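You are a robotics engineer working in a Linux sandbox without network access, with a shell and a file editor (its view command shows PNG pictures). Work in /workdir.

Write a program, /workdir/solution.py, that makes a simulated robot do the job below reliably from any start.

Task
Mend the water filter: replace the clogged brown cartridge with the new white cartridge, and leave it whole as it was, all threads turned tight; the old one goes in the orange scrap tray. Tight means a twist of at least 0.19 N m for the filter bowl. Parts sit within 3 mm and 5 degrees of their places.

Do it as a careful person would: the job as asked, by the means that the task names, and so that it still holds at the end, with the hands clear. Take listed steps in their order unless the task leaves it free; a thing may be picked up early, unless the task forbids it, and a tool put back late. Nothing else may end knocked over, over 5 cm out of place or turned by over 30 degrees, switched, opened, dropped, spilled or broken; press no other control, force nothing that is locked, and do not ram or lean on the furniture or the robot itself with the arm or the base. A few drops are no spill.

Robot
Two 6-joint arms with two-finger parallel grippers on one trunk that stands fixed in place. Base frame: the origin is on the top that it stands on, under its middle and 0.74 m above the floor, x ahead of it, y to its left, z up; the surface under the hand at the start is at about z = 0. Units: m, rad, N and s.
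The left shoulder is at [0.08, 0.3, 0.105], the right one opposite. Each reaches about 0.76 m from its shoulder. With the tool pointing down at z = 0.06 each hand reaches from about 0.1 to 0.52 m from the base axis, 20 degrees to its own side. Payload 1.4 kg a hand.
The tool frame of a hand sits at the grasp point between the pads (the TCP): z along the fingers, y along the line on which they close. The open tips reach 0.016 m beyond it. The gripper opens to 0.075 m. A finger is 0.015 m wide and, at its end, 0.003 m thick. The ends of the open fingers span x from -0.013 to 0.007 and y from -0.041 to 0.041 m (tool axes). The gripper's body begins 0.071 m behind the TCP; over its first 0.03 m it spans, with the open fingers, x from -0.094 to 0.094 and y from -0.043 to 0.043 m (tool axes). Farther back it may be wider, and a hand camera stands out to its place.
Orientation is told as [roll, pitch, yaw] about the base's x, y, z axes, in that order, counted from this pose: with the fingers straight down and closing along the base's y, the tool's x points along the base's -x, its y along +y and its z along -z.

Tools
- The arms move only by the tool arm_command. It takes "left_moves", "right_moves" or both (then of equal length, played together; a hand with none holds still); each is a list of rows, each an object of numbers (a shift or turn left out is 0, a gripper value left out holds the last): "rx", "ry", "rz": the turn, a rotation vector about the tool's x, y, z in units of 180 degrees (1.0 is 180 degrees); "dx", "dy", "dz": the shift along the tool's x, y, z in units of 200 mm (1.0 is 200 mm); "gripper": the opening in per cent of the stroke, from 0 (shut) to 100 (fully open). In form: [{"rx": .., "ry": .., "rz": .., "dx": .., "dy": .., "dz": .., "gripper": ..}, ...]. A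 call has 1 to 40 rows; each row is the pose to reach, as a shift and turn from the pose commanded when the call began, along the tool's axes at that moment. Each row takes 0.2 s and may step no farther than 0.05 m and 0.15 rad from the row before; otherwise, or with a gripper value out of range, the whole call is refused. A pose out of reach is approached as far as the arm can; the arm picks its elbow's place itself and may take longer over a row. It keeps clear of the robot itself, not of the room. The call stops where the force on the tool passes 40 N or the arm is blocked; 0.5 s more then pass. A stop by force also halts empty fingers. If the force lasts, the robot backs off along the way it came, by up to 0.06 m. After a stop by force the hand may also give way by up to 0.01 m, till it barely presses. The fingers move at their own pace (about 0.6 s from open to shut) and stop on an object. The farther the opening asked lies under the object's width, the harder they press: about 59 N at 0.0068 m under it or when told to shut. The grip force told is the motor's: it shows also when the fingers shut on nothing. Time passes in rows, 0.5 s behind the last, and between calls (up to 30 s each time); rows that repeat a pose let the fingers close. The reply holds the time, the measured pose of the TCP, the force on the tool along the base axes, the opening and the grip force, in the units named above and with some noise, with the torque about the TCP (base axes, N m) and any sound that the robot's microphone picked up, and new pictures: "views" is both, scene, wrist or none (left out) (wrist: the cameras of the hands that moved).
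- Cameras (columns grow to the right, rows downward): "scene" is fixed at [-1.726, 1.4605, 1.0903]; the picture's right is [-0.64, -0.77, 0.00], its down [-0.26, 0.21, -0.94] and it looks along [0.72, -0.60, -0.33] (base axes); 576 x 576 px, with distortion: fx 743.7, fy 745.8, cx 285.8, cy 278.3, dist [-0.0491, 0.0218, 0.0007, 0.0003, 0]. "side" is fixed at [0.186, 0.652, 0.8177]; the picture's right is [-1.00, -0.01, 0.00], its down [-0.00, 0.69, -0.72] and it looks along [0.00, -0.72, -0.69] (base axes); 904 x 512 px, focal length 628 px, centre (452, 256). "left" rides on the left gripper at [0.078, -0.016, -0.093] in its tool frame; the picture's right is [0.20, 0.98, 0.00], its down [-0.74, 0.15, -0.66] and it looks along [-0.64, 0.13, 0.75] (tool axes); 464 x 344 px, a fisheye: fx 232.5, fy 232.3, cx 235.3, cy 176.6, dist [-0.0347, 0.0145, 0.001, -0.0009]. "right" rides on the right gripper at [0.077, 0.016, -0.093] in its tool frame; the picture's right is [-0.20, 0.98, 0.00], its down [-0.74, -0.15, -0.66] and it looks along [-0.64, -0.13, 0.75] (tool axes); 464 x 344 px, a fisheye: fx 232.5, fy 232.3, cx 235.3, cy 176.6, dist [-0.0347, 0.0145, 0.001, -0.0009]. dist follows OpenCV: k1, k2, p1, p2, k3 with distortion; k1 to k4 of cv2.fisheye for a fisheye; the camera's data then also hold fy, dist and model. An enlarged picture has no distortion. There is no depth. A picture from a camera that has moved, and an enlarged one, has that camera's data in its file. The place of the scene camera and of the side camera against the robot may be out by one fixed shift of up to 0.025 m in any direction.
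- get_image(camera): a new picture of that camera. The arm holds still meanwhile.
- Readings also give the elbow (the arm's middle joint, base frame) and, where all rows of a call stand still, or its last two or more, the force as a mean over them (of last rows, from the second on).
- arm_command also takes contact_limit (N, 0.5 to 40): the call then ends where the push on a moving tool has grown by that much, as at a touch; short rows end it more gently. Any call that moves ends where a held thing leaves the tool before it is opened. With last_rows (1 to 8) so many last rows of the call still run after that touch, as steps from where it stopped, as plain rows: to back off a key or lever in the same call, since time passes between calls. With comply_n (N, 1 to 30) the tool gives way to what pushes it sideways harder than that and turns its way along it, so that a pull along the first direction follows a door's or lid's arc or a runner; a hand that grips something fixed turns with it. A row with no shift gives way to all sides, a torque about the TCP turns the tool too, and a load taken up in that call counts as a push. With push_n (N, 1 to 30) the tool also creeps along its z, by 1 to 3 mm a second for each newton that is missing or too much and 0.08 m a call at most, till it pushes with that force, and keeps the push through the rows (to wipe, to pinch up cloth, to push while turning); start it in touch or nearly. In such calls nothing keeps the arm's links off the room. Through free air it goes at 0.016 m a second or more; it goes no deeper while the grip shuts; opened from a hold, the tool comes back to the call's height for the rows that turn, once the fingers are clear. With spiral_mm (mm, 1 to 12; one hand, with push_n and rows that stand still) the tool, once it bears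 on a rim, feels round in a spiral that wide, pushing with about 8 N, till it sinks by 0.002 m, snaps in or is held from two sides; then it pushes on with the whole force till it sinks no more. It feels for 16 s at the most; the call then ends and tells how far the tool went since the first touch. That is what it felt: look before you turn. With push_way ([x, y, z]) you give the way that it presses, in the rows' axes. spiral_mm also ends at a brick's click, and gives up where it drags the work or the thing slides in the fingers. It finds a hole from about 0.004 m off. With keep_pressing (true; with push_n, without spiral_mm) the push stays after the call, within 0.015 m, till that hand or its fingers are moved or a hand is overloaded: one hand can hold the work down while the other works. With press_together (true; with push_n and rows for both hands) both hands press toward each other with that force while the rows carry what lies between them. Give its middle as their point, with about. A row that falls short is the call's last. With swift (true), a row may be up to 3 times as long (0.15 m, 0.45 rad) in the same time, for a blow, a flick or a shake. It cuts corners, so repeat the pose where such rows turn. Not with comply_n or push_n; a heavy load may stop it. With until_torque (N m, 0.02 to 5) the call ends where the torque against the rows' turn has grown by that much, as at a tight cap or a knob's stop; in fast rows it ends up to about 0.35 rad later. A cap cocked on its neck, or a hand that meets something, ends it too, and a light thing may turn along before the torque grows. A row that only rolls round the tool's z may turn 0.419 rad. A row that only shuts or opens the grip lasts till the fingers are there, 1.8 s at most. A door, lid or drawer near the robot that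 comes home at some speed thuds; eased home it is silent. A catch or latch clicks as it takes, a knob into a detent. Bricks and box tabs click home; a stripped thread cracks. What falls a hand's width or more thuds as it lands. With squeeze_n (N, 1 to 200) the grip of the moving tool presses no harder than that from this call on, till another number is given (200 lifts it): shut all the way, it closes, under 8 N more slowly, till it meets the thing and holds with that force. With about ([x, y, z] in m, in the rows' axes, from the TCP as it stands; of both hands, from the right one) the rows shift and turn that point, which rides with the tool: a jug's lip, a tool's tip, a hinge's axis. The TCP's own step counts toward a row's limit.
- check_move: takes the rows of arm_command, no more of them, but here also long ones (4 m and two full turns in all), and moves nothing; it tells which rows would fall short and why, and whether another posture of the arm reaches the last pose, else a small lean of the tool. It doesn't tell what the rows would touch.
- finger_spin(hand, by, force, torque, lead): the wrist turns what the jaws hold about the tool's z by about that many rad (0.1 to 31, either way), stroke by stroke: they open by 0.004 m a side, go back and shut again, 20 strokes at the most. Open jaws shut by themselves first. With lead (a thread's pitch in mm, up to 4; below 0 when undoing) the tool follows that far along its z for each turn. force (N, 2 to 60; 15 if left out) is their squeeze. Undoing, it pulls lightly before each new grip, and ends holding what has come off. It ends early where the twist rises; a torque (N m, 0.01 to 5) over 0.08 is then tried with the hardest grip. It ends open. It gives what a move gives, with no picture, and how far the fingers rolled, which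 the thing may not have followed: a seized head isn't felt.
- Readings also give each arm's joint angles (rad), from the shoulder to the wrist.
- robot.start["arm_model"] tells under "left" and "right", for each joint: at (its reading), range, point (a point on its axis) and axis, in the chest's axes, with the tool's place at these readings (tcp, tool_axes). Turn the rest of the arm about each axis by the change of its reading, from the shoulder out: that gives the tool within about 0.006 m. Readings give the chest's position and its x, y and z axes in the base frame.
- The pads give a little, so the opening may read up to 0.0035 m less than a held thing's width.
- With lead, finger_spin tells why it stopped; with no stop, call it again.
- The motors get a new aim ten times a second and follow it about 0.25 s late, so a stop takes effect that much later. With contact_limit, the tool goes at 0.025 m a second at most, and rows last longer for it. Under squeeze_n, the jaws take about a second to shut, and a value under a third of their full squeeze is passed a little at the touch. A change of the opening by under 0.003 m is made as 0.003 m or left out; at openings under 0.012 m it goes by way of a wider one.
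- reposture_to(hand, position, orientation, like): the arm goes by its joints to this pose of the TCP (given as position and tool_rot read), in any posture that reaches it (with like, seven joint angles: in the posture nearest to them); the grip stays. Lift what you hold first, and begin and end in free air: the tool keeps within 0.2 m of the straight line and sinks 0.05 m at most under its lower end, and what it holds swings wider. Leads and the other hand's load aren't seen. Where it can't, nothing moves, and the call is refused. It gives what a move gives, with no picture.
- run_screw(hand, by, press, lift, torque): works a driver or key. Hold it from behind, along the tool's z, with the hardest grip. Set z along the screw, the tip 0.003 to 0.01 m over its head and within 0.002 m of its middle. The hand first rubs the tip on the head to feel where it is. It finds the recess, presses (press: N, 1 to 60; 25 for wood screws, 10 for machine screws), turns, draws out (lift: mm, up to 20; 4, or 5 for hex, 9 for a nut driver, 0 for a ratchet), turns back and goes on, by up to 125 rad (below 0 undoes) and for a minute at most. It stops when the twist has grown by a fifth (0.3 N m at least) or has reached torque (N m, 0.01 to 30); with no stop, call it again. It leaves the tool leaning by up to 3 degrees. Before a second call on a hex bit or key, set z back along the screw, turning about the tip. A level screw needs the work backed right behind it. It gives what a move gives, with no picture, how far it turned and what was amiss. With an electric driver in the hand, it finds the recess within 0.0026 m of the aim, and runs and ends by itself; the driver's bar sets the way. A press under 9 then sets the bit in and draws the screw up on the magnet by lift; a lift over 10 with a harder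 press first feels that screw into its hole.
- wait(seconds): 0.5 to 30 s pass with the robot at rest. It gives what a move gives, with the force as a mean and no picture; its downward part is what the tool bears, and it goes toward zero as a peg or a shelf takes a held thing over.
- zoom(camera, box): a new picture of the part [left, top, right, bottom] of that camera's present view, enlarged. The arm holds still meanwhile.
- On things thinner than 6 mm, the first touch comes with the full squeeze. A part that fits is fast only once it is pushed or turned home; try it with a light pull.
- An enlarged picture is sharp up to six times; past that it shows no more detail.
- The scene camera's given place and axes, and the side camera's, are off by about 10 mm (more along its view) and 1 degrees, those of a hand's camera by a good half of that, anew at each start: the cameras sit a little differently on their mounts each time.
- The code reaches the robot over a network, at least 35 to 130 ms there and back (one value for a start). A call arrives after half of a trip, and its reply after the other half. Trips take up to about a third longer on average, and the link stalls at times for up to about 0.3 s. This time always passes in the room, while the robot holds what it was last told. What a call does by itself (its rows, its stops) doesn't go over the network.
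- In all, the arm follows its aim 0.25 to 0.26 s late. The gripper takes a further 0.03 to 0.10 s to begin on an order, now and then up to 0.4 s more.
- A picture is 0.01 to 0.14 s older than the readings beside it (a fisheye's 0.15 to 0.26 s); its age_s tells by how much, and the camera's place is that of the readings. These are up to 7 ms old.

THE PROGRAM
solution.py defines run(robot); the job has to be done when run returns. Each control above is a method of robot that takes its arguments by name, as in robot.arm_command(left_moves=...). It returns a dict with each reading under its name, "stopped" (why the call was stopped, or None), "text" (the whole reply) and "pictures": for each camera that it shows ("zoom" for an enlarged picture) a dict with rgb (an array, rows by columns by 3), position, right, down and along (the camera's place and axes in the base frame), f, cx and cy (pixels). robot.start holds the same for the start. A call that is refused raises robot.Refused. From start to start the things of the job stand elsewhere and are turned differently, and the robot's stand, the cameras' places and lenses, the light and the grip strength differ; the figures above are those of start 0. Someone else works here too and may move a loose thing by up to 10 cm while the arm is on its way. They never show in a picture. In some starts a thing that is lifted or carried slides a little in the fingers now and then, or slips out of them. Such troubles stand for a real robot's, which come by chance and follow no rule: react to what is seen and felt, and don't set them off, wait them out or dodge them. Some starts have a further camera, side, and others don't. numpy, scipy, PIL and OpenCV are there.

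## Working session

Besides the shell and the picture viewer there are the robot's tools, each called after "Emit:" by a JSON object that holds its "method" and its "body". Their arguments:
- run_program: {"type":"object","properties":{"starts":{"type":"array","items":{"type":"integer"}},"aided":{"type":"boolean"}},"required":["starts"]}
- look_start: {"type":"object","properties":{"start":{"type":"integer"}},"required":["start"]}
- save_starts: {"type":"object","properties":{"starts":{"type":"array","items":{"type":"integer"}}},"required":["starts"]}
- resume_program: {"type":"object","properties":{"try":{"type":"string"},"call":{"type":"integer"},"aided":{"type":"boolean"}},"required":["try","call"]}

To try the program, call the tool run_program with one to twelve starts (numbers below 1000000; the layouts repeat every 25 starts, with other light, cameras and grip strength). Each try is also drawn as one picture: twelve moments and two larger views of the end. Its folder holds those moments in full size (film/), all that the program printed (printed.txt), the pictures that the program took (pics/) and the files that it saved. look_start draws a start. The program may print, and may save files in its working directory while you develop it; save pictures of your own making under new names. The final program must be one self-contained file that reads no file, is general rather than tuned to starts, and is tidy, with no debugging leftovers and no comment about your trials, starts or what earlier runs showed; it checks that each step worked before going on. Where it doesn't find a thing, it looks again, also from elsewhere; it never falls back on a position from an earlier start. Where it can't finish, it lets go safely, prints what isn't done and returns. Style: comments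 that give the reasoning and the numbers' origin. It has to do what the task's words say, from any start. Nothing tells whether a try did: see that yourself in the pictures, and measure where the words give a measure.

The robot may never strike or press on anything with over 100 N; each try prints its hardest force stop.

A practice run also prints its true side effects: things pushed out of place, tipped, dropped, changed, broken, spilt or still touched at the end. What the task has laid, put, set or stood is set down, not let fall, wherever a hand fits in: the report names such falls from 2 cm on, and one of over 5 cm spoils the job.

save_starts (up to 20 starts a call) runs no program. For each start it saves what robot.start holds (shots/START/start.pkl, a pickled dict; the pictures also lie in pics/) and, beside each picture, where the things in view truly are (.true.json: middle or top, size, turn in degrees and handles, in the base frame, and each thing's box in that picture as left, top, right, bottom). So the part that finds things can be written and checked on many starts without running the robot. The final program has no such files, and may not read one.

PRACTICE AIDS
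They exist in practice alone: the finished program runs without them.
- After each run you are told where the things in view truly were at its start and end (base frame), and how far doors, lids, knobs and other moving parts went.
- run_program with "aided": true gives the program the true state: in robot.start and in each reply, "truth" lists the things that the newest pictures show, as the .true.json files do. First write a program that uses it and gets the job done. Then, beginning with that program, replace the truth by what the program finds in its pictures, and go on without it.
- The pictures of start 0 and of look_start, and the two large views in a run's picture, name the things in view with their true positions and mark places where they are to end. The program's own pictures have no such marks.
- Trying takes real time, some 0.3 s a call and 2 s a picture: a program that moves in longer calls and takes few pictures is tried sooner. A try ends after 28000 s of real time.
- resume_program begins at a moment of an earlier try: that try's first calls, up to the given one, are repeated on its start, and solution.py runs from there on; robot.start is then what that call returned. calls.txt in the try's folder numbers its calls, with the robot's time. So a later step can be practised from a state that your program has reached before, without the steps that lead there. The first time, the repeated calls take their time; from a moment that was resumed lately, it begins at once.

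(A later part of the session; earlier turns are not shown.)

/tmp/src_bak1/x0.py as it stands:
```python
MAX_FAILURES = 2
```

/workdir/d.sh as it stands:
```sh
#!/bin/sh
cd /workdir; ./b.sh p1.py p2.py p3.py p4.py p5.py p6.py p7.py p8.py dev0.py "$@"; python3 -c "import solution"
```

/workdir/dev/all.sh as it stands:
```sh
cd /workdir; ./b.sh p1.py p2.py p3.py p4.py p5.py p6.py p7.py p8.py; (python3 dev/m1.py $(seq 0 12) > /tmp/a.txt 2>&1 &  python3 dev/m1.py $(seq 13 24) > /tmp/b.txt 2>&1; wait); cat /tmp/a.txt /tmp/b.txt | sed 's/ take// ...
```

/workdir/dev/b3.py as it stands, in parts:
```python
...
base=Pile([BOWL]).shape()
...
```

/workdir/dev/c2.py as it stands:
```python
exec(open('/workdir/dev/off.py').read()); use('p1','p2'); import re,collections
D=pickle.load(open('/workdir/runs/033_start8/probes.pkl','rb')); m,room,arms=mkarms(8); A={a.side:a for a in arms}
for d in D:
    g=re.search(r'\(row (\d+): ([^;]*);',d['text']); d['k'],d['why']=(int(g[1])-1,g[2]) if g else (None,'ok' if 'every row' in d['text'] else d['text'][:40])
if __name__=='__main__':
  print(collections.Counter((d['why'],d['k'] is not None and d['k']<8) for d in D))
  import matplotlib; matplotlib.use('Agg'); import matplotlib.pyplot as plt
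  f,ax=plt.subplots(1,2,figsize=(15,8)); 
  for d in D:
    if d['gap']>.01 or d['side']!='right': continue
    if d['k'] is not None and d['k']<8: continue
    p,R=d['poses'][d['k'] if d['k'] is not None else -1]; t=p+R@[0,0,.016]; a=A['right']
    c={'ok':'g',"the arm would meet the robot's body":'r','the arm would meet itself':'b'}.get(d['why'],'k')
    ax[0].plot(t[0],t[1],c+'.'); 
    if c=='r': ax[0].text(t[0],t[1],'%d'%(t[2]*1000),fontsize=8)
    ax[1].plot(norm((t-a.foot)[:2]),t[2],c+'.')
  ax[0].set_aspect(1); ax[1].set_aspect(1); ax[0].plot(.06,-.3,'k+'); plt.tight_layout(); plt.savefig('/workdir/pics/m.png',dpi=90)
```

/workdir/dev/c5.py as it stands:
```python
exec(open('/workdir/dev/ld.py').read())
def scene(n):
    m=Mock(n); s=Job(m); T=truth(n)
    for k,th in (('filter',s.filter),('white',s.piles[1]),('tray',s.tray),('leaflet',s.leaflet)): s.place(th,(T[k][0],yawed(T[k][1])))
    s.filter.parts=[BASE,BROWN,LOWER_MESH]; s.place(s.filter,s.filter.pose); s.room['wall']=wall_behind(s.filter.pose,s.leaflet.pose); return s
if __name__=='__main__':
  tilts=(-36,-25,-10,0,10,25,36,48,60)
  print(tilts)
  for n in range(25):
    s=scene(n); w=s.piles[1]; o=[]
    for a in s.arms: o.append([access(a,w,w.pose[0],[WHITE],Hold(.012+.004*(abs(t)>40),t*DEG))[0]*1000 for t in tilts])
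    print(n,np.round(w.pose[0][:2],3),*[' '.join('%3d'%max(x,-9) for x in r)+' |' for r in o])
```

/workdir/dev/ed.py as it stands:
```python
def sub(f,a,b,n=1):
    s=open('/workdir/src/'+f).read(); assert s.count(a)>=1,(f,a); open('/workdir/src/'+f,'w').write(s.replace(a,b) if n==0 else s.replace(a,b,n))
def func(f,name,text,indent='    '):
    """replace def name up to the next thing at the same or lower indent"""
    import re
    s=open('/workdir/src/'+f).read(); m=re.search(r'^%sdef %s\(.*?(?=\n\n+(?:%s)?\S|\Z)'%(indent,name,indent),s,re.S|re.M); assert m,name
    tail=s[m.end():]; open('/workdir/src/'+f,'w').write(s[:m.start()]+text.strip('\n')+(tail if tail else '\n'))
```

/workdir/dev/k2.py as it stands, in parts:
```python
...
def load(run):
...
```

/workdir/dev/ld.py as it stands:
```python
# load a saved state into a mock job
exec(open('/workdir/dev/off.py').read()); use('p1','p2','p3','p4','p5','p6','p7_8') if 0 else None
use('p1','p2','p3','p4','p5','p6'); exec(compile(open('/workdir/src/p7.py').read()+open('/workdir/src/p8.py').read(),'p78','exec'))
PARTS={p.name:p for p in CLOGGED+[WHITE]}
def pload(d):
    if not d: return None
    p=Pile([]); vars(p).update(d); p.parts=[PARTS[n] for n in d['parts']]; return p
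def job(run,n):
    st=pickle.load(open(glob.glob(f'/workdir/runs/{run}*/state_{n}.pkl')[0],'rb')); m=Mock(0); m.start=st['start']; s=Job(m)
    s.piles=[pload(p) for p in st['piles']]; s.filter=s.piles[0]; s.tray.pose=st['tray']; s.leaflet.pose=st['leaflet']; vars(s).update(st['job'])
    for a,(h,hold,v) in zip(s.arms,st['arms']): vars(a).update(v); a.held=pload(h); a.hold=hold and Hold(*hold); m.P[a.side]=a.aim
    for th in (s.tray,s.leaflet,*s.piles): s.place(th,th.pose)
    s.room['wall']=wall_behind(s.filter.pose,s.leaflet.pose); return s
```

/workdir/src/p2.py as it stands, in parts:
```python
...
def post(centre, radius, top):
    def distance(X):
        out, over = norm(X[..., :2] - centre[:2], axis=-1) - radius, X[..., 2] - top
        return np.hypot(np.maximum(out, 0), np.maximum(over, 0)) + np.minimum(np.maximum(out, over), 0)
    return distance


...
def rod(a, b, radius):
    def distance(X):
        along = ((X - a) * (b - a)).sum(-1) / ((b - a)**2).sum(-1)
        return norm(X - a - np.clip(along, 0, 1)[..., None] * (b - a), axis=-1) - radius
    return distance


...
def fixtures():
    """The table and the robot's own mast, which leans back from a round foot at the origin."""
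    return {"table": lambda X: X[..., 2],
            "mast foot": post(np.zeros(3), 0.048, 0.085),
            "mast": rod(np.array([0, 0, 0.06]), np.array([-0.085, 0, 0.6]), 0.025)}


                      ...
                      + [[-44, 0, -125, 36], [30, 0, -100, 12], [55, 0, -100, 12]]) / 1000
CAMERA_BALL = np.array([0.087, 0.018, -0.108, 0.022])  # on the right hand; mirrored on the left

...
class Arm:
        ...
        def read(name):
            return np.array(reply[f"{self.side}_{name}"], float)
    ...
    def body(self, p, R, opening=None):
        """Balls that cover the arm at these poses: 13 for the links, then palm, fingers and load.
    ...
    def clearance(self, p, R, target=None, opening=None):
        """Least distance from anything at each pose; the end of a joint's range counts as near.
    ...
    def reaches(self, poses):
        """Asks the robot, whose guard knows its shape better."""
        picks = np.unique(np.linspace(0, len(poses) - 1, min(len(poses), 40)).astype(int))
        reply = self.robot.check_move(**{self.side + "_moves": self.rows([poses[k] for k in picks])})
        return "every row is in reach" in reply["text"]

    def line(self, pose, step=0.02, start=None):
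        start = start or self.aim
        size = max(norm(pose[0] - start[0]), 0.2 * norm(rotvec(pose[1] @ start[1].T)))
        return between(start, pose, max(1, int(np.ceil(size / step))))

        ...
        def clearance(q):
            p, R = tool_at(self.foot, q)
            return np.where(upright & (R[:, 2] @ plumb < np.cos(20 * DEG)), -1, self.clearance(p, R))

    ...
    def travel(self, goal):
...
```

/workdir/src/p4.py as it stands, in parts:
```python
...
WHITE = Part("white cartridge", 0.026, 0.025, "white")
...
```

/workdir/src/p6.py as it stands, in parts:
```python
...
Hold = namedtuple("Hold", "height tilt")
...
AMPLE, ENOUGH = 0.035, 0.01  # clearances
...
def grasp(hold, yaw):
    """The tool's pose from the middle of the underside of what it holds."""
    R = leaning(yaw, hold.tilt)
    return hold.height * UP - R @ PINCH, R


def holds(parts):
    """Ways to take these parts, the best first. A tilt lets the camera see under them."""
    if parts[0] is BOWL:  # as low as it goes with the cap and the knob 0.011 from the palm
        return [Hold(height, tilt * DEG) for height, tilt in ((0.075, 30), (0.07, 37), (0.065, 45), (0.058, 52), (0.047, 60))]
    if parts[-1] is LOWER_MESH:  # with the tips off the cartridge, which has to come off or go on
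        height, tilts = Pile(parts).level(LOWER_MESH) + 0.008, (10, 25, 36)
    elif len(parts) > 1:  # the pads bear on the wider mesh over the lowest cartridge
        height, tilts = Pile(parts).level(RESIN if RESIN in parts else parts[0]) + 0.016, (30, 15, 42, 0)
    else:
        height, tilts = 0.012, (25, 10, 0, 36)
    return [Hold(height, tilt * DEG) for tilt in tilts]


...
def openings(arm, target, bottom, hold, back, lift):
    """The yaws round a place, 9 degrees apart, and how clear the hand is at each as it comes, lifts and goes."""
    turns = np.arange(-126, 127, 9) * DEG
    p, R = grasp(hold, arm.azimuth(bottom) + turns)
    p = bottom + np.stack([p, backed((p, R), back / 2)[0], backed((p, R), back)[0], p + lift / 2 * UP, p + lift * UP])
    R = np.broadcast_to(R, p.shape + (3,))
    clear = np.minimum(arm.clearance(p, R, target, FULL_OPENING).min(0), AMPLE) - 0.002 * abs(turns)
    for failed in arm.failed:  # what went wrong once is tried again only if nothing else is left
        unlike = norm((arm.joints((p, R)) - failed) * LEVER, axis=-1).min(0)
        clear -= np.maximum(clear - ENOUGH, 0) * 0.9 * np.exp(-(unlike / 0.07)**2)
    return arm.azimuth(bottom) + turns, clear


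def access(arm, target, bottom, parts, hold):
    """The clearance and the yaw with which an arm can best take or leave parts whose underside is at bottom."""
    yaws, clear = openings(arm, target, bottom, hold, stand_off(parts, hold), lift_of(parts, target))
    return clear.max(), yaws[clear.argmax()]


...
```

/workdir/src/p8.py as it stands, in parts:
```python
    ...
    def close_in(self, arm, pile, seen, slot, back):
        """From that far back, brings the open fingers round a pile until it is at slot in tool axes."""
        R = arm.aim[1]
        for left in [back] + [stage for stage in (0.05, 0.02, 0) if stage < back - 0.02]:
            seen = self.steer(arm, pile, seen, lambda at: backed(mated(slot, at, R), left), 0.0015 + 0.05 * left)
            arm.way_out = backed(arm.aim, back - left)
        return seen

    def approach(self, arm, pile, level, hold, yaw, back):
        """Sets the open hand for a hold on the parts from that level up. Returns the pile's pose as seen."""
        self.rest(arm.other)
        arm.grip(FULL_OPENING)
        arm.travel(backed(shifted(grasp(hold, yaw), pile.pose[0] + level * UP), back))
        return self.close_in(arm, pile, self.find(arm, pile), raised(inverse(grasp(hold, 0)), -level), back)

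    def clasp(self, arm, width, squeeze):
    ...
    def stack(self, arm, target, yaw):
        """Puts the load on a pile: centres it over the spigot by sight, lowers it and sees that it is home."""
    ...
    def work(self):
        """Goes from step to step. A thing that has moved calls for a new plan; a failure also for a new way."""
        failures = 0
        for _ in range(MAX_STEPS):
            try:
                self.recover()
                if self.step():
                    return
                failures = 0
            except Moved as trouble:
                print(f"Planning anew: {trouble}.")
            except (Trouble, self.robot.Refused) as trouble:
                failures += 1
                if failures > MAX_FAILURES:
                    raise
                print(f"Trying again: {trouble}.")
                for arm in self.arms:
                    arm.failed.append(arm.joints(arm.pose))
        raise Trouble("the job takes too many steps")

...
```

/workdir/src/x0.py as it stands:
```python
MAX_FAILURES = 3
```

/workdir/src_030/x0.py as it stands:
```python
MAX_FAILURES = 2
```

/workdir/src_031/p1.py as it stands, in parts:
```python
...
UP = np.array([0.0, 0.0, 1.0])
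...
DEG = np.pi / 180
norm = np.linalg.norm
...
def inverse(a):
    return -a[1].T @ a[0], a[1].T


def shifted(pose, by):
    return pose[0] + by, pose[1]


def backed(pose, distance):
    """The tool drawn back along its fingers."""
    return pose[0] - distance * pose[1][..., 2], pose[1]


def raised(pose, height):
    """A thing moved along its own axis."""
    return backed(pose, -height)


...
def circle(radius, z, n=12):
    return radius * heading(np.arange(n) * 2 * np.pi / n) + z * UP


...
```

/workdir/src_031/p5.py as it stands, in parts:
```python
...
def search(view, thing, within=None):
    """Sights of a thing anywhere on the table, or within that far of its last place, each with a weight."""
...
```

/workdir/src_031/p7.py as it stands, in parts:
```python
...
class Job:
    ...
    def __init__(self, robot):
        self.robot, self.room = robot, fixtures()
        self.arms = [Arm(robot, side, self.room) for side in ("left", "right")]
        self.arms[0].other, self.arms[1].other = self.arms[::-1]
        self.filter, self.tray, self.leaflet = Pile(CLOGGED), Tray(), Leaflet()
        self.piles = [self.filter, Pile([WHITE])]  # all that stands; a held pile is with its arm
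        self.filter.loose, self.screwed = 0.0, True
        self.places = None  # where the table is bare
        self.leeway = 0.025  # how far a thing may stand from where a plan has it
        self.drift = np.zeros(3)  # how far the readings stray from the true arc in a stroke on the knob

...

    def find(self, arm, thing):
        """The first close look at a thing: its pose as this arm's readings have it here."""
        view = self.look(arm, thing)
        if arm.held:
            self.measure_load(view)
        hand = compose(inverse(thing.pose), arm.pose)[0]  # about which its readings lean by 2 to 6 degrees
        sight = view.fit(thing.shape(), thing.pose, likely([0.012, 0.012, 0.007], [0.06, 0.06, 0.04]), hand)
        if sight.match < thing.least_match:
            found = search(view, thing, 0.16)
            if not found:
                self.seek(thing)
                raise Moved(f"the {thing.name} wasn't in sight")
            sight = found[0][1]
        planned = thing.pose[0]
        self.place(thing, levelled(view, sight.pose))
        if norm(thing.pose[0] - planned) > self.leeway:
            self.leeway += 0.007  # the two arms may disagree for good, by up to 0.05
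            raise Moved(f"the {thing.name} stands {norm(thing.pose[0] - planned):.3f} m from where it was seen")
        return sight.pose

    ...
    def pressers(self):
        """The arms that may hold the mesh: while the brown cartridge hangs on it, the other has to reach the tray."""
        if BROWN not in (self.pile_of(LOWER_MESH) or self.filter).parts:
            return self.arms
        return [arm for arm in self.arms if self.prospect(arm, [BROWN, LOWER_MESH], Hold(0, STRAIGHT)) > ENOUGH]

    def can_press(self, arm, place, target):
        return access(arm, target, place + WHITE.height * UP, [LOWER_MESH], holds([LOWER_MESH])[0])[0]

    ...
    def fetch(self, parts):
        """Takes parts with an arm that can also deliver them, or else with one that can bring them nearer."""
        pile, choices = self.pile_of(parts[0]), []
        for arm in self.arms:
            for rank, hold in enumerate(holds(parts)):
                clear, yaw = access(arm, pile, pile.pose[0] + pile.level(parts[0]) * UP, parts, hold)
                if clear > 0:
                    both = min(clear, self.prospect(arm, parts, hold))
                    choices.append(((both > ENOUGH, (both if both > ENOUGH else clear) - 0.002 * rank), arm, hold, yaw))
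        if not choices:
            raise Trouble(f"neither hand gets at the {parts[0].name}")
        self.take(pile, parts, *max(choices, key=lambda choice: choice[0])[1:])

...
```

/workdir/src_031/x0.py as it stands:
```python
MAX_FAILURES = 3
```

```bash
cd /workdir && cat > dev/c6.py <<'EOF'
exec(open('/workdir/dev/c2.py').read().split("if __name__")[0])
from scipy.optimize import least_squares
D2=pickle.load(open('/workdir/runs/027_start8/probes.pkl','rb'))
for d in D2:
    g=re.search(r'\(row (\d+): ([^;]*);',d['text']); d['k'],d['why']=(int(g[1])-1,g[2]) if g else (None,'ok')
C=[];hit=[]
for d in D+D2:
    if d['k'] is not None and d['k']<8: continue
    a=A[d['side']]; a.gap=d['gap']
    k=d['k'] if d['k'] is not None else len(d['poses'])-1
    c,rad,_=a.body(*d['poses'][k]); own=min((a.base(c[13:])-rad[13:]).min(),(rod(c[:1],c[5:6],.036)(c[13:])-rad[13:]).min(),(a.other.base(c)-rad).min())
    h='body' in d['why'] and own>.02
    if h: C.append(c); hit.append(1)
    for j in ([k-1] if h else range(8,k,2)):
        c=a.body(*d['poses'][j])[0]
        if min((room['mast'](c)-rad).min(),(room['mast foot'](c)-rad).min())<.01: C.append(c); hit.append(0)
C=np.array(C); hit=np.array(hit,bool); print(hit.sum(),(~hit).sum())
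def parts(x):
    return np.stack([post(np.array([x[0],0,0]),x[1],x[2])(C),rod(np.array([x[3],0,.06]),np.array([x[4],0,.6]),x[5])(C)],1)-rad
def res(x): c=parts(x).min((1,2)); return np.where(hit,c,np.minimum(c,0))
x=np.array([0,.048,.085,0,-.085,.025]); s=least_squares(res,x,loss='soft_l1',f_scale=.003); print(s.x)
for y in (x,s.x):
    P=parts(y); c=P.min((1,2)); w=P.min(2).argmin(1)
    for i in (0,1): print(i,(hit&(w==i)).sum(),np.percentile(c[hit&(w==i)]*1000,[0,10,50,90,97,100]).round(),np.percentile(c[~hit&(w==i)]*1000,[0,10,50]).round())
EOF
python3 dev/c6.py
```

```text
252 1133
[-0.0044  0.0327  0.0819  0.01   -0.1752  0.0126]
0 29 [-23. -17. -12.  -5.  -4.  -3.] [-20. -12.  -2.]
1 223 [-39. -29. -21. -10.  -3.   3.] [-39. -24.  -7.]
0 34 [-5. -5.  1.  8. 10. 10.] [-3.  2. 16.]
1 218 [-9. -4.  0. 14. 17. 20.] [-5.  2. 21.]
```

```bash
cd /workdir && cat >> dev/c6.py <<'EOF'
P=parts(s.x); rows=[]
for k in np.where(hit)[0]:
    i,j=np.unravel_index(P[k].argmin(),P[k].shape); rows.append([*C[k,j],rad[j],P[k].min(),j])
rows=np.array(rows); im=np.full((800,1200,3),255,np.uint8); S=1500
for x,y,z,r,c,j in rows:
    col=(255,0,0) if c>.008 else (0,0,255)
    if abs(y)<.03: cv2.circle(im,(int(400+x*S),int(780-z*S)),int(r*S),col,1)
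    if z>.1: cv2.circle(im,(int(900+y*S),int(780-z*S)),2,col,-1)
cv2.line(im,(400,0),(400,800),(0,0,0)); cv2.line(im,(900,0),(900,800),(0,0,0))
Image.fromarray(im).save('/workdir/pics/m.png')
for lo in np.arange(0,.5,.05):
    q=rows[(rows[:,2]>lo)&(rows[:,2]<lo+.05)]
    if len(q): print('%.2f'%lo,len(q),np.percentile(q[:,4]*1000,[0,50,100]).round(),'x',np.percentile(q[:,0]*1000,[0,50,100]).round(),'big:',q[q[:,4]>.01][:3,[0,1,2,5]].round(3).tolist())
EOF
python3 dev/c6.py | tail -12; python3 -c "
from PIL import Image
a=Image.open('/workdir/start0/pics/000_scene.png').crop((200,100,460,400)).resize((780,900),Image.BICUBIC); b=Image.open('/workdir/pics/m.png').convert('RGB'); W=Image.new('RGB',(1980,900)); W.paste(a,(0,0)); W.paste(b,(780,0)); W.resize((1485,675)).save('/workdir/pics/m.png')"
```

```text
[-0.0044  0.0327  0.0819  0.01   -0.1752  0.0126]
0 29 [-23. -17. -12.  -5.  -4.  -3.] [-20. -12.  -2.]
1 223 [-39. -29. -21. -10.  -3.   3.] [-39. -24.  -7.]
0 34 [-5. -5.  1.  8. 10. 10.] [-3.  2. 16.]
1 218 [-9. -4.  0. 14. 17. 20.] [-5.  2. 21.]
0.00 1 [5. 5. 5.] x [20. 20. 20.] big: []
0.05 30 [-5.  0. 10.] x [-8. 31. 49.] big: [[0.049, 0.02, 0.081, 29.0]]
0.10 39 [-6.  1. 12.] x [-15.  14.  33.] big: [[0.02, 0.017, 0.106, 26.0], [0.015, 0.02, 0.123, 33.0]]
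0.15 81 [-9. -0. 20.] x [-36.  -4.  20.] big: [[0.016, 0.0, 0.178, 32.0], [0.02, 0.005, 0.178, 39.0], [-0.013, 0.029, 0.153, 33.0]]
0.20 61 [-6. -1. 19.] x [-59. -19.   5.] big: [[0.003, 0.005, 0.204, 15.0], [-0.002, -0.012, 0.217, 32.0], [0.005, 0.038, 0.215, 12.0]]
0.25 32 [-5.  1. 18.] x [-54. -31.  -3.] big: [[-0.018, 0.019, 0.265, 39.0], [-0.019, -0.005, 0.271, 39.0], [-0.008, -0.005, 0.281, 9.0]]
0.30 8 [-5. 13. 19.] x [-58. -46. -29.] big: [[-0.04, 0.029, 0.31, 39.0], [-0.042, 0.054, 0.31, 12.0], [-0.029, 0.009, 0.302, 32.0]]
```

View /workdir/pics/m.png

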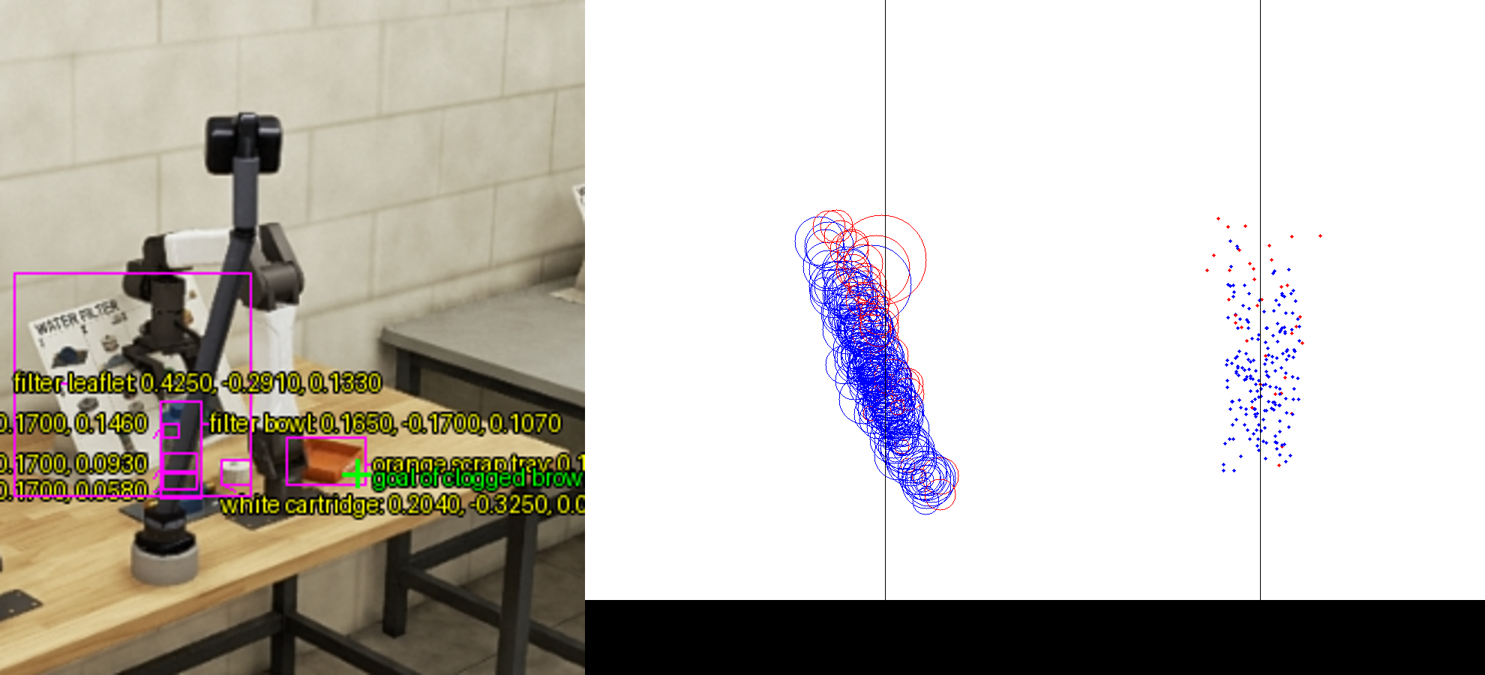

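```bash
cd /workdir && cat > /tmp/t.py <<'EOF'
exec(open('/workdir/dev/c6.py').read().split("x=np.array([0,.048")[0])
def res(x): c=parts(x).min((1,2))[hit]; return np.where(c>0,5*c,c)
x=np.array([0,.048,.085,0,-.085,.025]); s=least_squares(res,x); print(s.x)
for y in (s.x,[0,.04,.085,.012,-.14,.022],[0,.04,.085,.015,-.14,.02]):
    P=parts(np.array(y)); c=P.min((1,2)); w=P.min(2).argmin(1)
    for i in (0,1): print(i,(hit&(w==i)).sum(),np.percentile(c[hit&(w==i)]*1000,[0,10,50,90,97,100]).round())
EOF
python3 /tmp/t.py
```

```text
252 1133
[-0.0012  0.0381  0.0808  0.01   -0.1523  0.0204]
0 25 [-12. -10.  -5.   1.   2.   2.]
1 227 [-21. -17. -11.   1.   5.   8.]
0 25 [-16. -15.  -9.  -3.  -2.  -1.]
1 227 [-26. -21. -15.  -4.   0.   4.]
0 24 [-16. -15.  -9.  -3.  -2.  -1.]
1 228 [-26. -21. -15.  -4.   1.   6.]
```

```bash
cd /workdir && cat > /tmp/e.py <<'EOF'
exec(open('/workdir/dev/ed.py').read())
sub('p2.py','post(np.zeros(3), 0.048, 0.085)','post(np.zeros(3), 0.04, 0.085)')
sub('p2.py','rod(np.array([0, 0, 0.06]), np.array([-0.085, 0, 0.6]), 0.025)','rod(np.array([0.01, 0, 0.06]), np.array([-0.145, 0, 0.6]), 0.021)')
EOF
python3 /tmp/e.py; cat > /tmp/t.py <<'EOF'
exec(open('/workdir/dev/c5.py').read().split("if __name__")[0])
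tilts=(-25,-12,0,10,25,36)
for n in (3,5,6,7,9,11,12,13,15,16,17,18,19,21):
    s=scene(n); w=s.piles[1]; o=[]
    for FULL_OPENING in (.075,.065):
      for a in s.arms: o.append([access(a,w,w.pose[0],[WHITE],Hold(.012+.004*(abs(t)>40),t*DEG))[0]*1000 for t in tilts])
    print(n,np.round(w.pose[0][:2],3),*[' '.join('%3d'%max(x,-9) for x in r)+' |' for r in o],'%d %d'%(np.max(o[:2]),np.max(o[2:])))
EOF
python3 /tmp/t.py
```

```text
3 [0.021 0.09 ]  10   9  -2  -9  14  20 |   6  12  10   6  -8  -9 |  13  11  -2  -9  14  20 |   9  12  11   6  -8  -9 | 20 20
5 [0.018 0.125]  16  11   9   9  18   6 |  -9   3   7   8  10   5 |  18  15  13  13  19   7 |  -9   5  10  11  15  10 | 18 19
6 [ 0.07  -0.084]   0  17  24  20   8   8 |   6  16  15  10  17   9 |   2  19  25  20   9  11 |   7  17  16  12  17  12 | 24 25
7 [ 0.03 -0.14]  -9  -2   2  -2  14  10 |  10   8   7  18   4  -5 |  -9   1   6   0  14  15 |  14   9  11  19   5  -5 | 18 19
9 [0.044 0.143]  16  14  11  14   0  -8 |   0  -4  -4  -1  10  12 |  18  17  15  15   1  -8 |   3   0  -1   0  12  12 | 16 18
11 [0.014 0.116]  11  10   9   6  27  15 |  -6   7   7  10   5   1 |  13  14  14   9  28  16 |  -2   8  11  11   9   6 | 27 28
12 [ 0.097 -0.019]  14  19  22  11  17  24 |  21  21  15   7  19  22 |  18  20  22  11  16  26 |  25  25  15   7  22  22 | 24 26
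13 [ 0.016 -0.158]  -9  -9   4  -9   4   1 |  19  22  19  13   2  -7 |  -8  -9   4  -9   4   4 |  19  20  17  11   1  -5 | 22 20
15 [0.022 0.156]  17  18  15   9   0  -6 |  -9  -9   6  -9   5   3 |  16  17  13   9   0  -5 |  -9  -9   6  -9   5   6 | 18 17
16 [ 0.06  -0.147]  -9  -7  -9   1   9  13 |  -1   0   7   7  -2  -9 |  -9  -3  -7   1  13  16 |   2   4   9   8  -1  -8 | 13 16
17 [ 0.018 -0.152]  -6  -9   3  -7   8   7 |  17  18  17  13   2  -2 |  -2  -8   3  -7   8  10 |  19  20  17  14   1  -3 | 18 20
18 [ 0.    -0.151]  -7  -9  -6  -4   6   6 |  21  30  28  23   8   0 |  -2  -8  -4  -4   6   6 |  21  33  28  23   8  -1 | 30 33
19 [0.024 0.098]  15  10   2  -5  18  24 |  13  13  14  12  -5  -5 |  18  14   5  -5  18  24 |  16  15  18  12  -1   0 | 24 24
21 [0.003 0.109]   9  17  12  -2  30  24 |  -1   4  10  14   1  -1 |  13  21  15  -1  29  24 |  -1   8  11  15   1   2 | 30 29
```

```bash
cd /workdir && cat > /tmp/e.py <<'EOF'
exec(open('/workdir/dev/ed.py').read())
sub('p6.py','(25, 10, 0, 36)','(25, 10, 0, 36, -15)')
sub('p6.py','''    for failed in arm.failed:  # what went wrong once is tried again only if nothing else is left
''','''    for failed in arm.failed:  # what went wrong is tried again only if nothing else is left
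''')
sub('p6.py','''clear -= np.maximum(clear - ENOUGH, 0) * 0.9 * np.exp(-(unlike / 0.07)**2)''','''clear -= (0.002 + 0.9 * np.maximum(clear - 1.3 * ENOUGH, 0)) * np.exp(-(unlike / 0.07)**2)''')
sub('p2.py','''        """Asks the robot, whose guard knows its shape better."""
        picks = np.unique(np.linspace(0, len(poses) - 1, min(len(poses), 40)).astype(int))
''','''        """Asks the robot, whose guard knows its shape better. The first rows may lead out of a tight spot."""
        picks = np.unique(np.linspace(min(2, len(poses) - 1), len(poses) - 1, 40).astype(int))
''')
sub('p7.py','''        self.leeway = 0.025  # how far a thing may stand from where a plan has it
''','''        self.replans = 0  # how often the present step has been planned anew
''')
sub('p7.py','''    def find(self, arm, thing):
        """The first close look at a thing: its pose as this arm's readings have it here."""
''','''    def find(self, arm, thing, leeway=0.025):
        """The first close look at a thing: its pose as this arm's readings have it here.

        The plan holds if the thing is within the leeway. That grows with each new plan,
        since the two arms may disagree for good, by up to 0.05.
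        """
''')
sub('p7.py','''        if norm(thing.pose[0] - planned) > self.leeway:
            self.leeway += 0.007  # the two arms may disagree for good, by up to 0.05
''','''        if norm(thing.pose[0] - planned) > leeway + 0.01 * self.replans:
''')
sub('p8.py','''        arm.travel(backed(shifted(grasp(hold, yaw), pile.pose[0] + level * UP), back))
        return self.close_in(arm, pile, self.find(arm, pile), raised(inverse(grasp(hold, 0)), -level), back)
''','''        goal = shifted(grasp(hold, yaw), pile.pose[0] + level * UP)
        arm.travel(backed(goal, back))
        seen = self.find(arm, pile, np.clip(arm.clearance(*goal, pile, FULL_OPENING), ENOUGH, 0.025))
        return self.close_in(arm, pile, seen, raised(inverse(grasp(hold, 0)), -level), back)
''')
sub('p8.py','''                failures = 0
            except Moved as trouble:
''','''                failures = self.replans = 0
            except Moved as trouble:
                self.replans += 1
''')
sub('p7.py','if clear > 0:','if clear > -ENOUGH / 2:')
EOF
python3 /tmp/e.py; sh dev/l.sh 032_start51 428 462 190 | grep -v "measure_load\|head pan" | cut -c1-190 | head -70
```

```text
 428 519.3 . r n1 g0 30 p [575.0 -421.0 22.9] aim-p [-0.5 -1.9 -3.0] [-0.3 -0.0 -0.3] F [ 1.1 -1. -0.2] T [40.0 40.0 50.0] gap 53.9 Y-154/73
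 429 519.3 LOOK r tray(380 -28 14 t0) resi(578 -425 16 t0) brow(372 -21 20 t180) mesh(578 -425 34 t0) carb(578 -425 51 t0) whit(399 -279 58 t0) top (578 -425 69 t0) bowl(525 -164 73 t0 y-154
 429 519.3 fit 0.80 L0.28 at [577.3 -422.8 -3.4] moved [0.1 0.6 0.3] lean [3.1 1.8] <- follow
 430 522.7 . r n13 p [576.6 -418.9 69.7] aim-p [-0.9 -0.1 -1.1] [-0.1 0.2 -0.6] F [-5.3 0.8 -3.5] T [20.0 -50.0 40.0] gap 53.8 Y-154/73
 431 522.7 LOOK r tray(380 -28 14 t0) brow(372 -21 20 t180) resi(575 -422 41 t1) whit(399 -279 58 t0) mesh(576 -422 59 t1) bowl(525 -164 73 t0 y-154) mesh(399 -279 76 t0) carb(575 -422 76 t1
 431 522.7 > parting resin cartridge res+upp+car+str 
 431 522.7 fit 0.31 L0.55 at [576.3 -422.7 -6.0] moved [-1.0 0.1 -2.6] lean [3.1 1.3] <- fit
 431 522.7 fit 0.34 L0.30 at [575.7 -421.3 45.1] moved [-2.7 -0.6 1.5] lean [4.0 1.8] <- fit
 431 522.7 < parting None
 431 522.7 > lower right 0.0470
 432 523.6 . r n1 p [575.7 -419.3 69.9] aim-p [-0.0 0.3 -3.8] [-0.2 0.0 -0.5] F [ 3.1 -0.3 0.4] T [10.0 30.0 80.0] gap 53.8 Y-154/73
 433 524.4 . r n1 p [574.0 -418.7 67.3] aim-p [1.7 -0.3 -3.7] [-0.3 -0.4 -0.5] F [ 1.3 -1.6 0.7] T [10.0 20.0 30.0] gap 53.8 Y-154/73
 434 525.1 . r n1 p [572.8 -418.2 64.2] aim-p [2.9 -0.8 -3.1] [-0.4 -0.7 -0.5] F [ 2.7 -0.1 0.2] T [60.0 30.0 40.0] gap 53.8 Y-154/73
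 435 525.9 . r n1 p [571.7 -417.8 60.0] aim-p [4.0 -1.2 -1.4] [-0.4 -0.9 -0.5] F [ 4.2 -1.1 0. ] T [20.0 70.0 40.0] gap 53.8 Y-154/73
 436 526.7 . r n1 p [573.2 -418.4 59.8] aim-p [2.5 -0.6 -3.7] [-0.4 -0.6 -0.5] F [-2.1 0.3 -1.3] T [40.0 30.0 30.0] gap 53.8 Y-154/73
 437 527.4 . r n1 p [573.8 -419.0 58.5] aim-p [1.9 -0.0 -4.9] [-0.3 -0.5 -0.5] F [-0.8 -1.5 0.6] T [50.0 40.0 20.0] gap 53.8 Y-154/73
 438 528.2 . r n1 p [574.2 -418.6 56.5] aim-p [1.5 -0.4 -5.4] [-0.3 -0.5 -0.5] F [-0.3 -0.2 0.6] T [50.0 60.0 20.0] gap 53.8 Y-154/73
 439 528.9 . r n1 p [573.2 -418.3 52.1] aim-p [2.5 -0.7 -3.5] [-0.4 -0.6 -0.5] F [ 1.5 -1. 0.4] T [10.0 80.0 30.0] gap 53.8 Y-154/73
 440 529.7 . r n1 p [572.7 -418.1 49.1] aim-p [3.0 -0.9 -3.0] [-0.4 -0.7 -0.5] F [ 2.6 -0.9 0.1] T [50.0 60.0 30.0] gap 53.8 Y-154/73
 441 530.5 . r n1 p [573.2 -418.3 47.3] aim-p [2.5 -0.7 -3.7] [-0.4 -0.6 -0.5] F [ 2.1 -0.7 1.3] T [20.0 90.0 40.0] gap 53.8 Y-154/73
 442 531.2 . r n1 p [573.6 -418.1 45.7] aim-p [2.1 -0.9 -4.6] [-0.4 -0.6 -0.5] F [1. 0.1 0.8] T [30.0 70.0 50.0] gap 53.8 Y-154/73
 443 532.0 . r n1 p [574.1 -418.0 44.1] aim-p [1.6 -1.0 -5.5] [-0.3 -0.3 -0.5] F [ 4.2 -1.4 6.3] T [40.0 110.0 20.0] gap 53.8 Y-154/73
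 444 532.7 . r n1 p [574.2 -418.3 43.6] aim-p [1.5 -0.7 -7.5] [-0.2 -0.1 -0.5] F [ 3. -1.1 8.8] T [40.0 110.0 30.0] gap 53.8 Y-154/73
 444 532.7 < lower 0.0262
 444 532.7 ! TROUBLE the resin cartridge didn't come up
 444 532.7 > recover
 444 532.7 > withdraw right
 445 533.5 . r n1 p [574.4 -418.6 46.0] aim-p [-0.2 0.3 -2.4] [-0.1 0.1 -0.1] F [-5.5 0.9 -2.4] T [-20.0 -30.0 0.0] gap 53.8 Y-154/73
 446 534.4 . r n1 g100 200 p [574.1 -418.8 46.5] aim-p [0.1 0.5 -2.9] [-0.1 0.1 -0.1] F [-3.1 0.4 -0.7] T [10.0 -30.0 -30.0] gap 74.8 Y-154/73
 447 537.0 . r n10 p [526.4 -406.9 114.6] aim-p [-2.2 1.0 0.5] [-0.3 0.2 -0.4] F [ 2.3 -1.3 -1.1] T [30.0 -60.0 50.0] gap 74.8 Y-154/73
 447 537.0 STEP ['bas+whi+low', 'bow', 'res+upp+car+str'] [None, None]
 447 537.0 > take resin cartridge res+upp+car+str right h0.016/t42 -0.2270
 448 537.8 . r n1 g100 200 p [526.2 -406.9 114.7] aim-p [-2.0 1.0 0.4] [-0.3 0.2 -0.4] F [ 1.6 -0.5 -1.4] T [20.0 -60.0 50.0] gap 74.8 Y-154/73
 450 539.5 . r n5 p [517.2 -407.5 91.1] aim-p [3.4 1.1 -0.0] [0.4 -1.0 0.1] F [ 4.3 -0.3 -0.6] T [-50.0 70.0 10.0] gap 74.8 Y-154/73
 451 539.5 LOOK r tray(380 -28 14 t0) resi(574 -421 16 t0) brow(372 -21 20 t180) mesh(574 -421 34 t0) carb(574 -422 51 t0) whit(399 -279 58 t0) top (574 -422 69 t0) bowl(525 -164 73 t0 y-154
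 451 539.5 fit 0.79 L0.58 at [572.6 -424.6 -8.9] moved [-11.9 -3.4 -8.9] lean [3.2 1.8] <- find
 451 539.5 > close_in right resin cartridge 0.0897
 452 540.9 . r n3 p [516.5 -407.3 88.2] aim-p [-4.2 0.1 -4.5] [-0.5 1.4 0.1] F [-2.9 -0.4 -0.1] T [30.0 -50.0 20.0] gap 74.8 Y-154/73
 453 540.9 LOOK r tray(380 -28 14 t0) resi(574 -421 16 t0) brow(372 -21 20 t180) mesh(574 -421 34 t0) carb(574 -422 51 t0) whit(399 -279 58 t0) top (574 -422 69 t0) bowl(525 -164 73 t0 y-154
 453 540.9 fit 0.80 L0.58 at [571.8 -423.1 -10.6] moved [-0.8 1.5 -1.7] lean [3.5 2.1] <- follow
 454 542.9 . r n6 p [538.4 -412.3 53.4] aim-p [1.2 -0.8 -0.6] [-1.0 -0.4 0.2] F [-4.5 -0.3 -0.1] T [70.0 30.0 30.0] gap 74.8 Y-154/73
 455 542.9 LOOK r tray(380 -28 14 t0) resi(574 -421 16 t0) brow(372 -21 20 t180) mesh(574 -421 34 t0) carb(574 -422 51 t0) whit(399 -279 58 t0) top (574 -422 69 t0) bowl(525 -164 73 t0 y-154
 455 542.9 fit 0.66 L0.55 at [573.8 -421.6 -8.8] moved [2.0 1.4 1.8] lean [4.1 1.9] <- follow
 456 544.6 . r n5 p [560.4 -416.3 33.2] aim-p [0.9 -1.0 -0.6] [-0.6 -0.0 0.0] F [-5.6 0.8 0. ] T [60.0 70.0 -20.0] gap 74.8 Y-154/73
 457 544.6 LOOK r tray(380 -28 14 t0) resi(574 -421 16 t0) brow(372 -21 20 t180) mesh(574 -421 34 t0) carb(574 -422 51 t0) whit(399 -279 58 t0) top (574 -422 69 t0) bowl(525 -164 73 t0 y-154
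 457 544.6 fit 0.74 L0.52 at [573.8 -420.4 -7.3] moved [0.0 1.3 1.5] lean [4.2 1.8] <- follow
 458 545.9 . r n3 p [573.0 -421.1 18.9] aim-p [-0.4 1.6 -1.4] [0.1 -0.1 0.2] F [-5.6 1.4 0.7] T [-50.0 80.0 -30.0] gap 74.8 Y-154/73
 459 545.9 LOOK r tray(380 -28 14 t0) resi(574 -421 16 t0) brow(372 -21 20 t180) mesh(574 -421 34 t0) carb(574 -422 51 t0) whit(399 -279 58 t0) top (574 -422 69 t0) bowl(525 -164 73 t0 y-154
 459 545.9 fit 0.78 L0.50 at [573.8 -421.7 -6.2] moved [-0.0 -1.4 1.1] lean [4.1 1.3] <- follow
 460 547.0 . r n2 p [571.5 -421.6 19.6] aim-p [-3.9 2.5 -1.9] [0.5 0.4 -0.0] F [-2. 1.5 -1.8] T [-60.0 -50.0 -40.0] gap 74.8 Y-154/73
 461 547.0 LOOK r tray(380 -28 14 t0) resi(574 -421 16 t0) brow(372 -21 20 t180) mesh(574 -421 34 t0) carb(574 -422 51 t0) whit(399 -279 58 t0) top (574 -422 69 t0) bowl(525 -164 73 t0 y-154
 461 547.0 fit 0.78 L0.50 at [573.2 -421.2 -5.8] moved [-0.6 0.6 0.3] lean [4.1 1.3] <- follow
 462 548.1 . r n2 p [568.1 -418.2 16.4] aim-p [2.8 -0.8 4.4] [-0.3 -1.1 -0.4] F [ 5.7 -1.1 -0.2] T [-30.0 80.0 10.0] gap 74.8 Y-154/73
```

```bash
cd /workdir && sh dev/all.sh | cut -c1-200; ./d.sh x0.py
```

```text
0 OK 555 302 13 l bowl t52; (0.29,0.05); l resin t30; (0.41,0.16); r white t0; (0.15,0.08); r brown t10; (0.07,0.11); l brown t10; r white t10; l resin t30; l bowl t52; l tight -45
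1 OK 413 211 9 r bowl t37; (0.46,-0.48); r resin t30; (0.57,-0.34); r brown t10; r white t10; r resin t30; r bowl t37; r tight -90
2 OK 426 209 7 r bowl t37; (0.04,0.14); r resin t30; (0.32,-0.00); r brown t10; r white t25; r resin t30; r bowl t37; r tight -90
3 TROUBLE there is no free place for the bowl r bowl t60 ['deliver', 'set_', 'set_', 'free_place']
4 OK 481 272 5 r bowl t45; (0.49,-0.14); r resin t30; (0.41,-0.34); l brown t10; l white t10; r resin t30; r bowl t45; r tight -45
5 OK 492 276 28 r bowl t45; (0.27,-0.31); r resin t30; (0.43,-0.34); l brown t10; l white t25; r resin t30; r bowl t45; r tight -45
6 OK 435 211 7 l bowl t37; (0.27,0.25); l resin t30; (0.38,0.36); l brown t10; l white t10; l resin t30; l bowl t37; l tight -90
7 OK 527 292 9 l bowl t37; (0.27,0.22); l resin t30; (0.43,0.22); r white t10; (0.18,0.11); l brown t10; r white t25; l resin t30; l bowl t37; l tight -45
8 OK 482 273 5 r bowl t45; (0.46,-0.12); r resin t30; (0.49,-0.28); l brown t10; l white t10; r resin t30; r bowl t45; r tight -45
9 TROUBLE there is no free place for the bowl r bowl t60 ['deliver', 'set_', 'set_', 'free_place']
10 OK 490 274 9 r bowl t45; (0.38,-0.28); r resin t30; (0.24,-0.45); l brown t10; l white t10; r resin t30; r bowl t45; r tight -45
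11 OK 509 285 6 r bowl t45; (0.29,-0.26); r resin t30; (0.46,-0.28); l white t25; (0.24,0.39); l brown t10; l white t10; r resin t30; r bowl t45; r tight -45
12 OK 495 274 6 r bowl t45; (0.32,-0.31); r resin t30; (0.49,-0.26); l brown t10; r white t36; r resin t30; r bowl t45; r tight -45
13 TROUBLE there is no free place for the white cartridge l bowl t37; (0.27,0.36); l resin t30; (0.46,0.33); r white t0 ['deliver', 'set_', 'set_', 'free_place']
14 OK 555 302 11 l bowl t52; (0.27,0.14); l resin t30; (0.43,0.16); r white t25; (0.15,0.02); r brown t10; (0.10,0.11); l brown t10; r white t10; l resin t30; l bowl t52; l tight -45
15 OK 482 275 7 r bowl t45; (0.38,-0.12); r resin t30; (0.41,-0.28); l brown t10; l white t10; r resin t30; r bowl t45; r tight -45
16 OK 498 284 6 l bowl t37; (0.27,0.14); l resin t30; (0.41,0.22); l white t36; (0.35,0.39); l brown t10; l white t25; l resin t30; l bowl t37; l tight -45
17 OK 538 291 31 l bowl t37; (0.29,0.28); l resin t30; (0.46,0.30); r white t0; (0.15,0.11); l brown t10; r white t10; l resin t30; l bowl t37; l tight -45
18 OK 497 224 45 l bowl t37; (0.24,0.42); l resin t30; (0.41,0.47); r white t0; (0.13,-0.14); l brown t10; r white t10; l resin t30; l bowl t37; l tight -90
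19 TROUBLE there is no free place for the bowl r bowl t60 ['deliver', 'set_', 'set_', 'free_place']
20 TROUBLE there is no free place for the bowl r bowl t60 ['deliver', 'set_', 'set_', 'free_place']
21 OK 509 287 7 r bowl t45; (0.38,-0.12); r resin t30; (0.41,-0.28); l white t25; (0.21,0.39); l brown t10; l white t10; r resin t30; r bowl t45; r tight -45
22 TROUBLE there is no free place for the bowl r bowl t60 ['deliver', 'set_', 'set_', 'free_place']
23 OK 495 275 7 r bowl t45; (0.46,-0.20); r resin t30; (0.29,-0.40); l brown t10; r white t25; r resin t30; r bowl t45; r tight -45
24 OK 482 273 5 r bowl t45; (0.41,-0.12); r resin t30; (0.38,-0.31); l brown t10; l white t10; r resin t30; r bowl t45; r tight -45
```

```bash
cd /workdir && sed -i 's/np.array(\[0.087, 0.018, -0.108, 0.022\])/np.array([0.087, 0.018, -0.11, 0.02])/' src/p2.py && cat > /tmp/t.py <<'EOF'
exec(open('/workdir/dev/c5.py').read().split("if __name__")[0])
for n in (13,18,17,7):
  s=scene(n); w=s.piles.pop(1); del s.room[w]; l,r=s.arms; print(n,'tray',s.tray.pose[0],'leaflet',s.leaflet.pose[0],[a.side for a in s.pressers()])
  for x in np.arange(.4,-.01,-.04):
    row=''
    for y in np.arange(.32,-.2,-.04):
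        p=np.array([x,y,0]); space=min(b(p+.005*UP) for k,b in s.room.items() if k!='table'); space=min(space,l.base(p),r.base(p))
        if space<.06: row+='    .    '; continue
        f=lambda v:'%2d'%max(v*1000,0) if v>0 else ' -'
        row+=' '+f(access(r,'place',p,[WHITE],Hold(.012,0))[0])+'/'+f(s.can_press(l,p,'place'))+'/'+f(max(access(l,'place',p,[WHITE],h)[0] for h in holds([WHITE])))
    print('%.2f'%x,row)
  if n==18: break
EOF
python3 /tmp/t.py
```

```text
13 tray [ 0.197 -0.236  0.   ] leaflet [ 0.449 -0.014  0.   ] ['left']
0.40   -/33/34  -/13/30    .        .        .        .        .        .        .        .        .        .        .    
0.36   -/33/34    .        .        .        .        .        .        .        .        .        .        .        .    
0.32   -/34/35    .        .        .        .        .        .        .        .        .        .        .        .    
0.28   -/35/35  -/35/35  -/35/35  -/35/34  -/35/35  5/34/34 14/33/24 15/31/18    .        .        .        .        .    
0.24   -/34/34  -/34/34  -/34/34  -/34/35    .        .        .        .        .        .        .        .        .    
0.20   -/32/33  -/32/33  -/33/33  -/34/34    .        .        .        .        .        .        .        .        .    
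0.16   -/ 0/18  -/ 0/18  -/12/29  -/32/33    .        .        .        .        .        .        .        .        .    
0.12     .        .        .        .        .        .        .        .        .        .        .     28/32/24    .    
0.08     .        .        .        .        .        .        .        .        .        .        .     32/18/24    .    
0.04     .        .        .        .        .     11/18/18    .        .        .        .        .     14/11/14    .    
0.00     .        .        .        .        .      6/ 9/27    .        .        .        .        .     15/ 7/10    .    
18 tray [ 0.259 -0.26   0.   ] leaflet [0.424 0.112 0.   ] ['left']
0.40     .        .        .        .        .        .        .        .        .        .        .        .        .    
0.36     .        .        .        .        .        .        .        .        .        .        .        .        .    
0.32     .        .        .        .        .        .        .        .        .        .        .        .        .    
0.28     .        .        .        .        .        .        .        .        .     22/32/32 32/23/33    .        .    
0.24     .        .        .        .        .        .        .        .        .        .        .     34/11/34    .    
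0.20     .        .      -/33/31  -/34/33    .        .        .        .        .        .        .     33/20/31    .    
0.16   -/ 0/17  -/ 0/ 6  -/12/16  -/32/33    .        .        .        .        .        .        .     34/27/33 26/ 2/23
0.12     .        .        .        .        .        .        .        .        .        .        .     34/32/30    .    
0.08     .        .        .        .        .        .        .        .        .        .        .     32/18/24    .    
0.04     .        .        .        .        .     11/18/18    .        .        .        .        .     14/11/14    .    
0.00     .        .        .        .        .      6/ 9/27    .        .        .        .        .     15/ 7/10    .    
```

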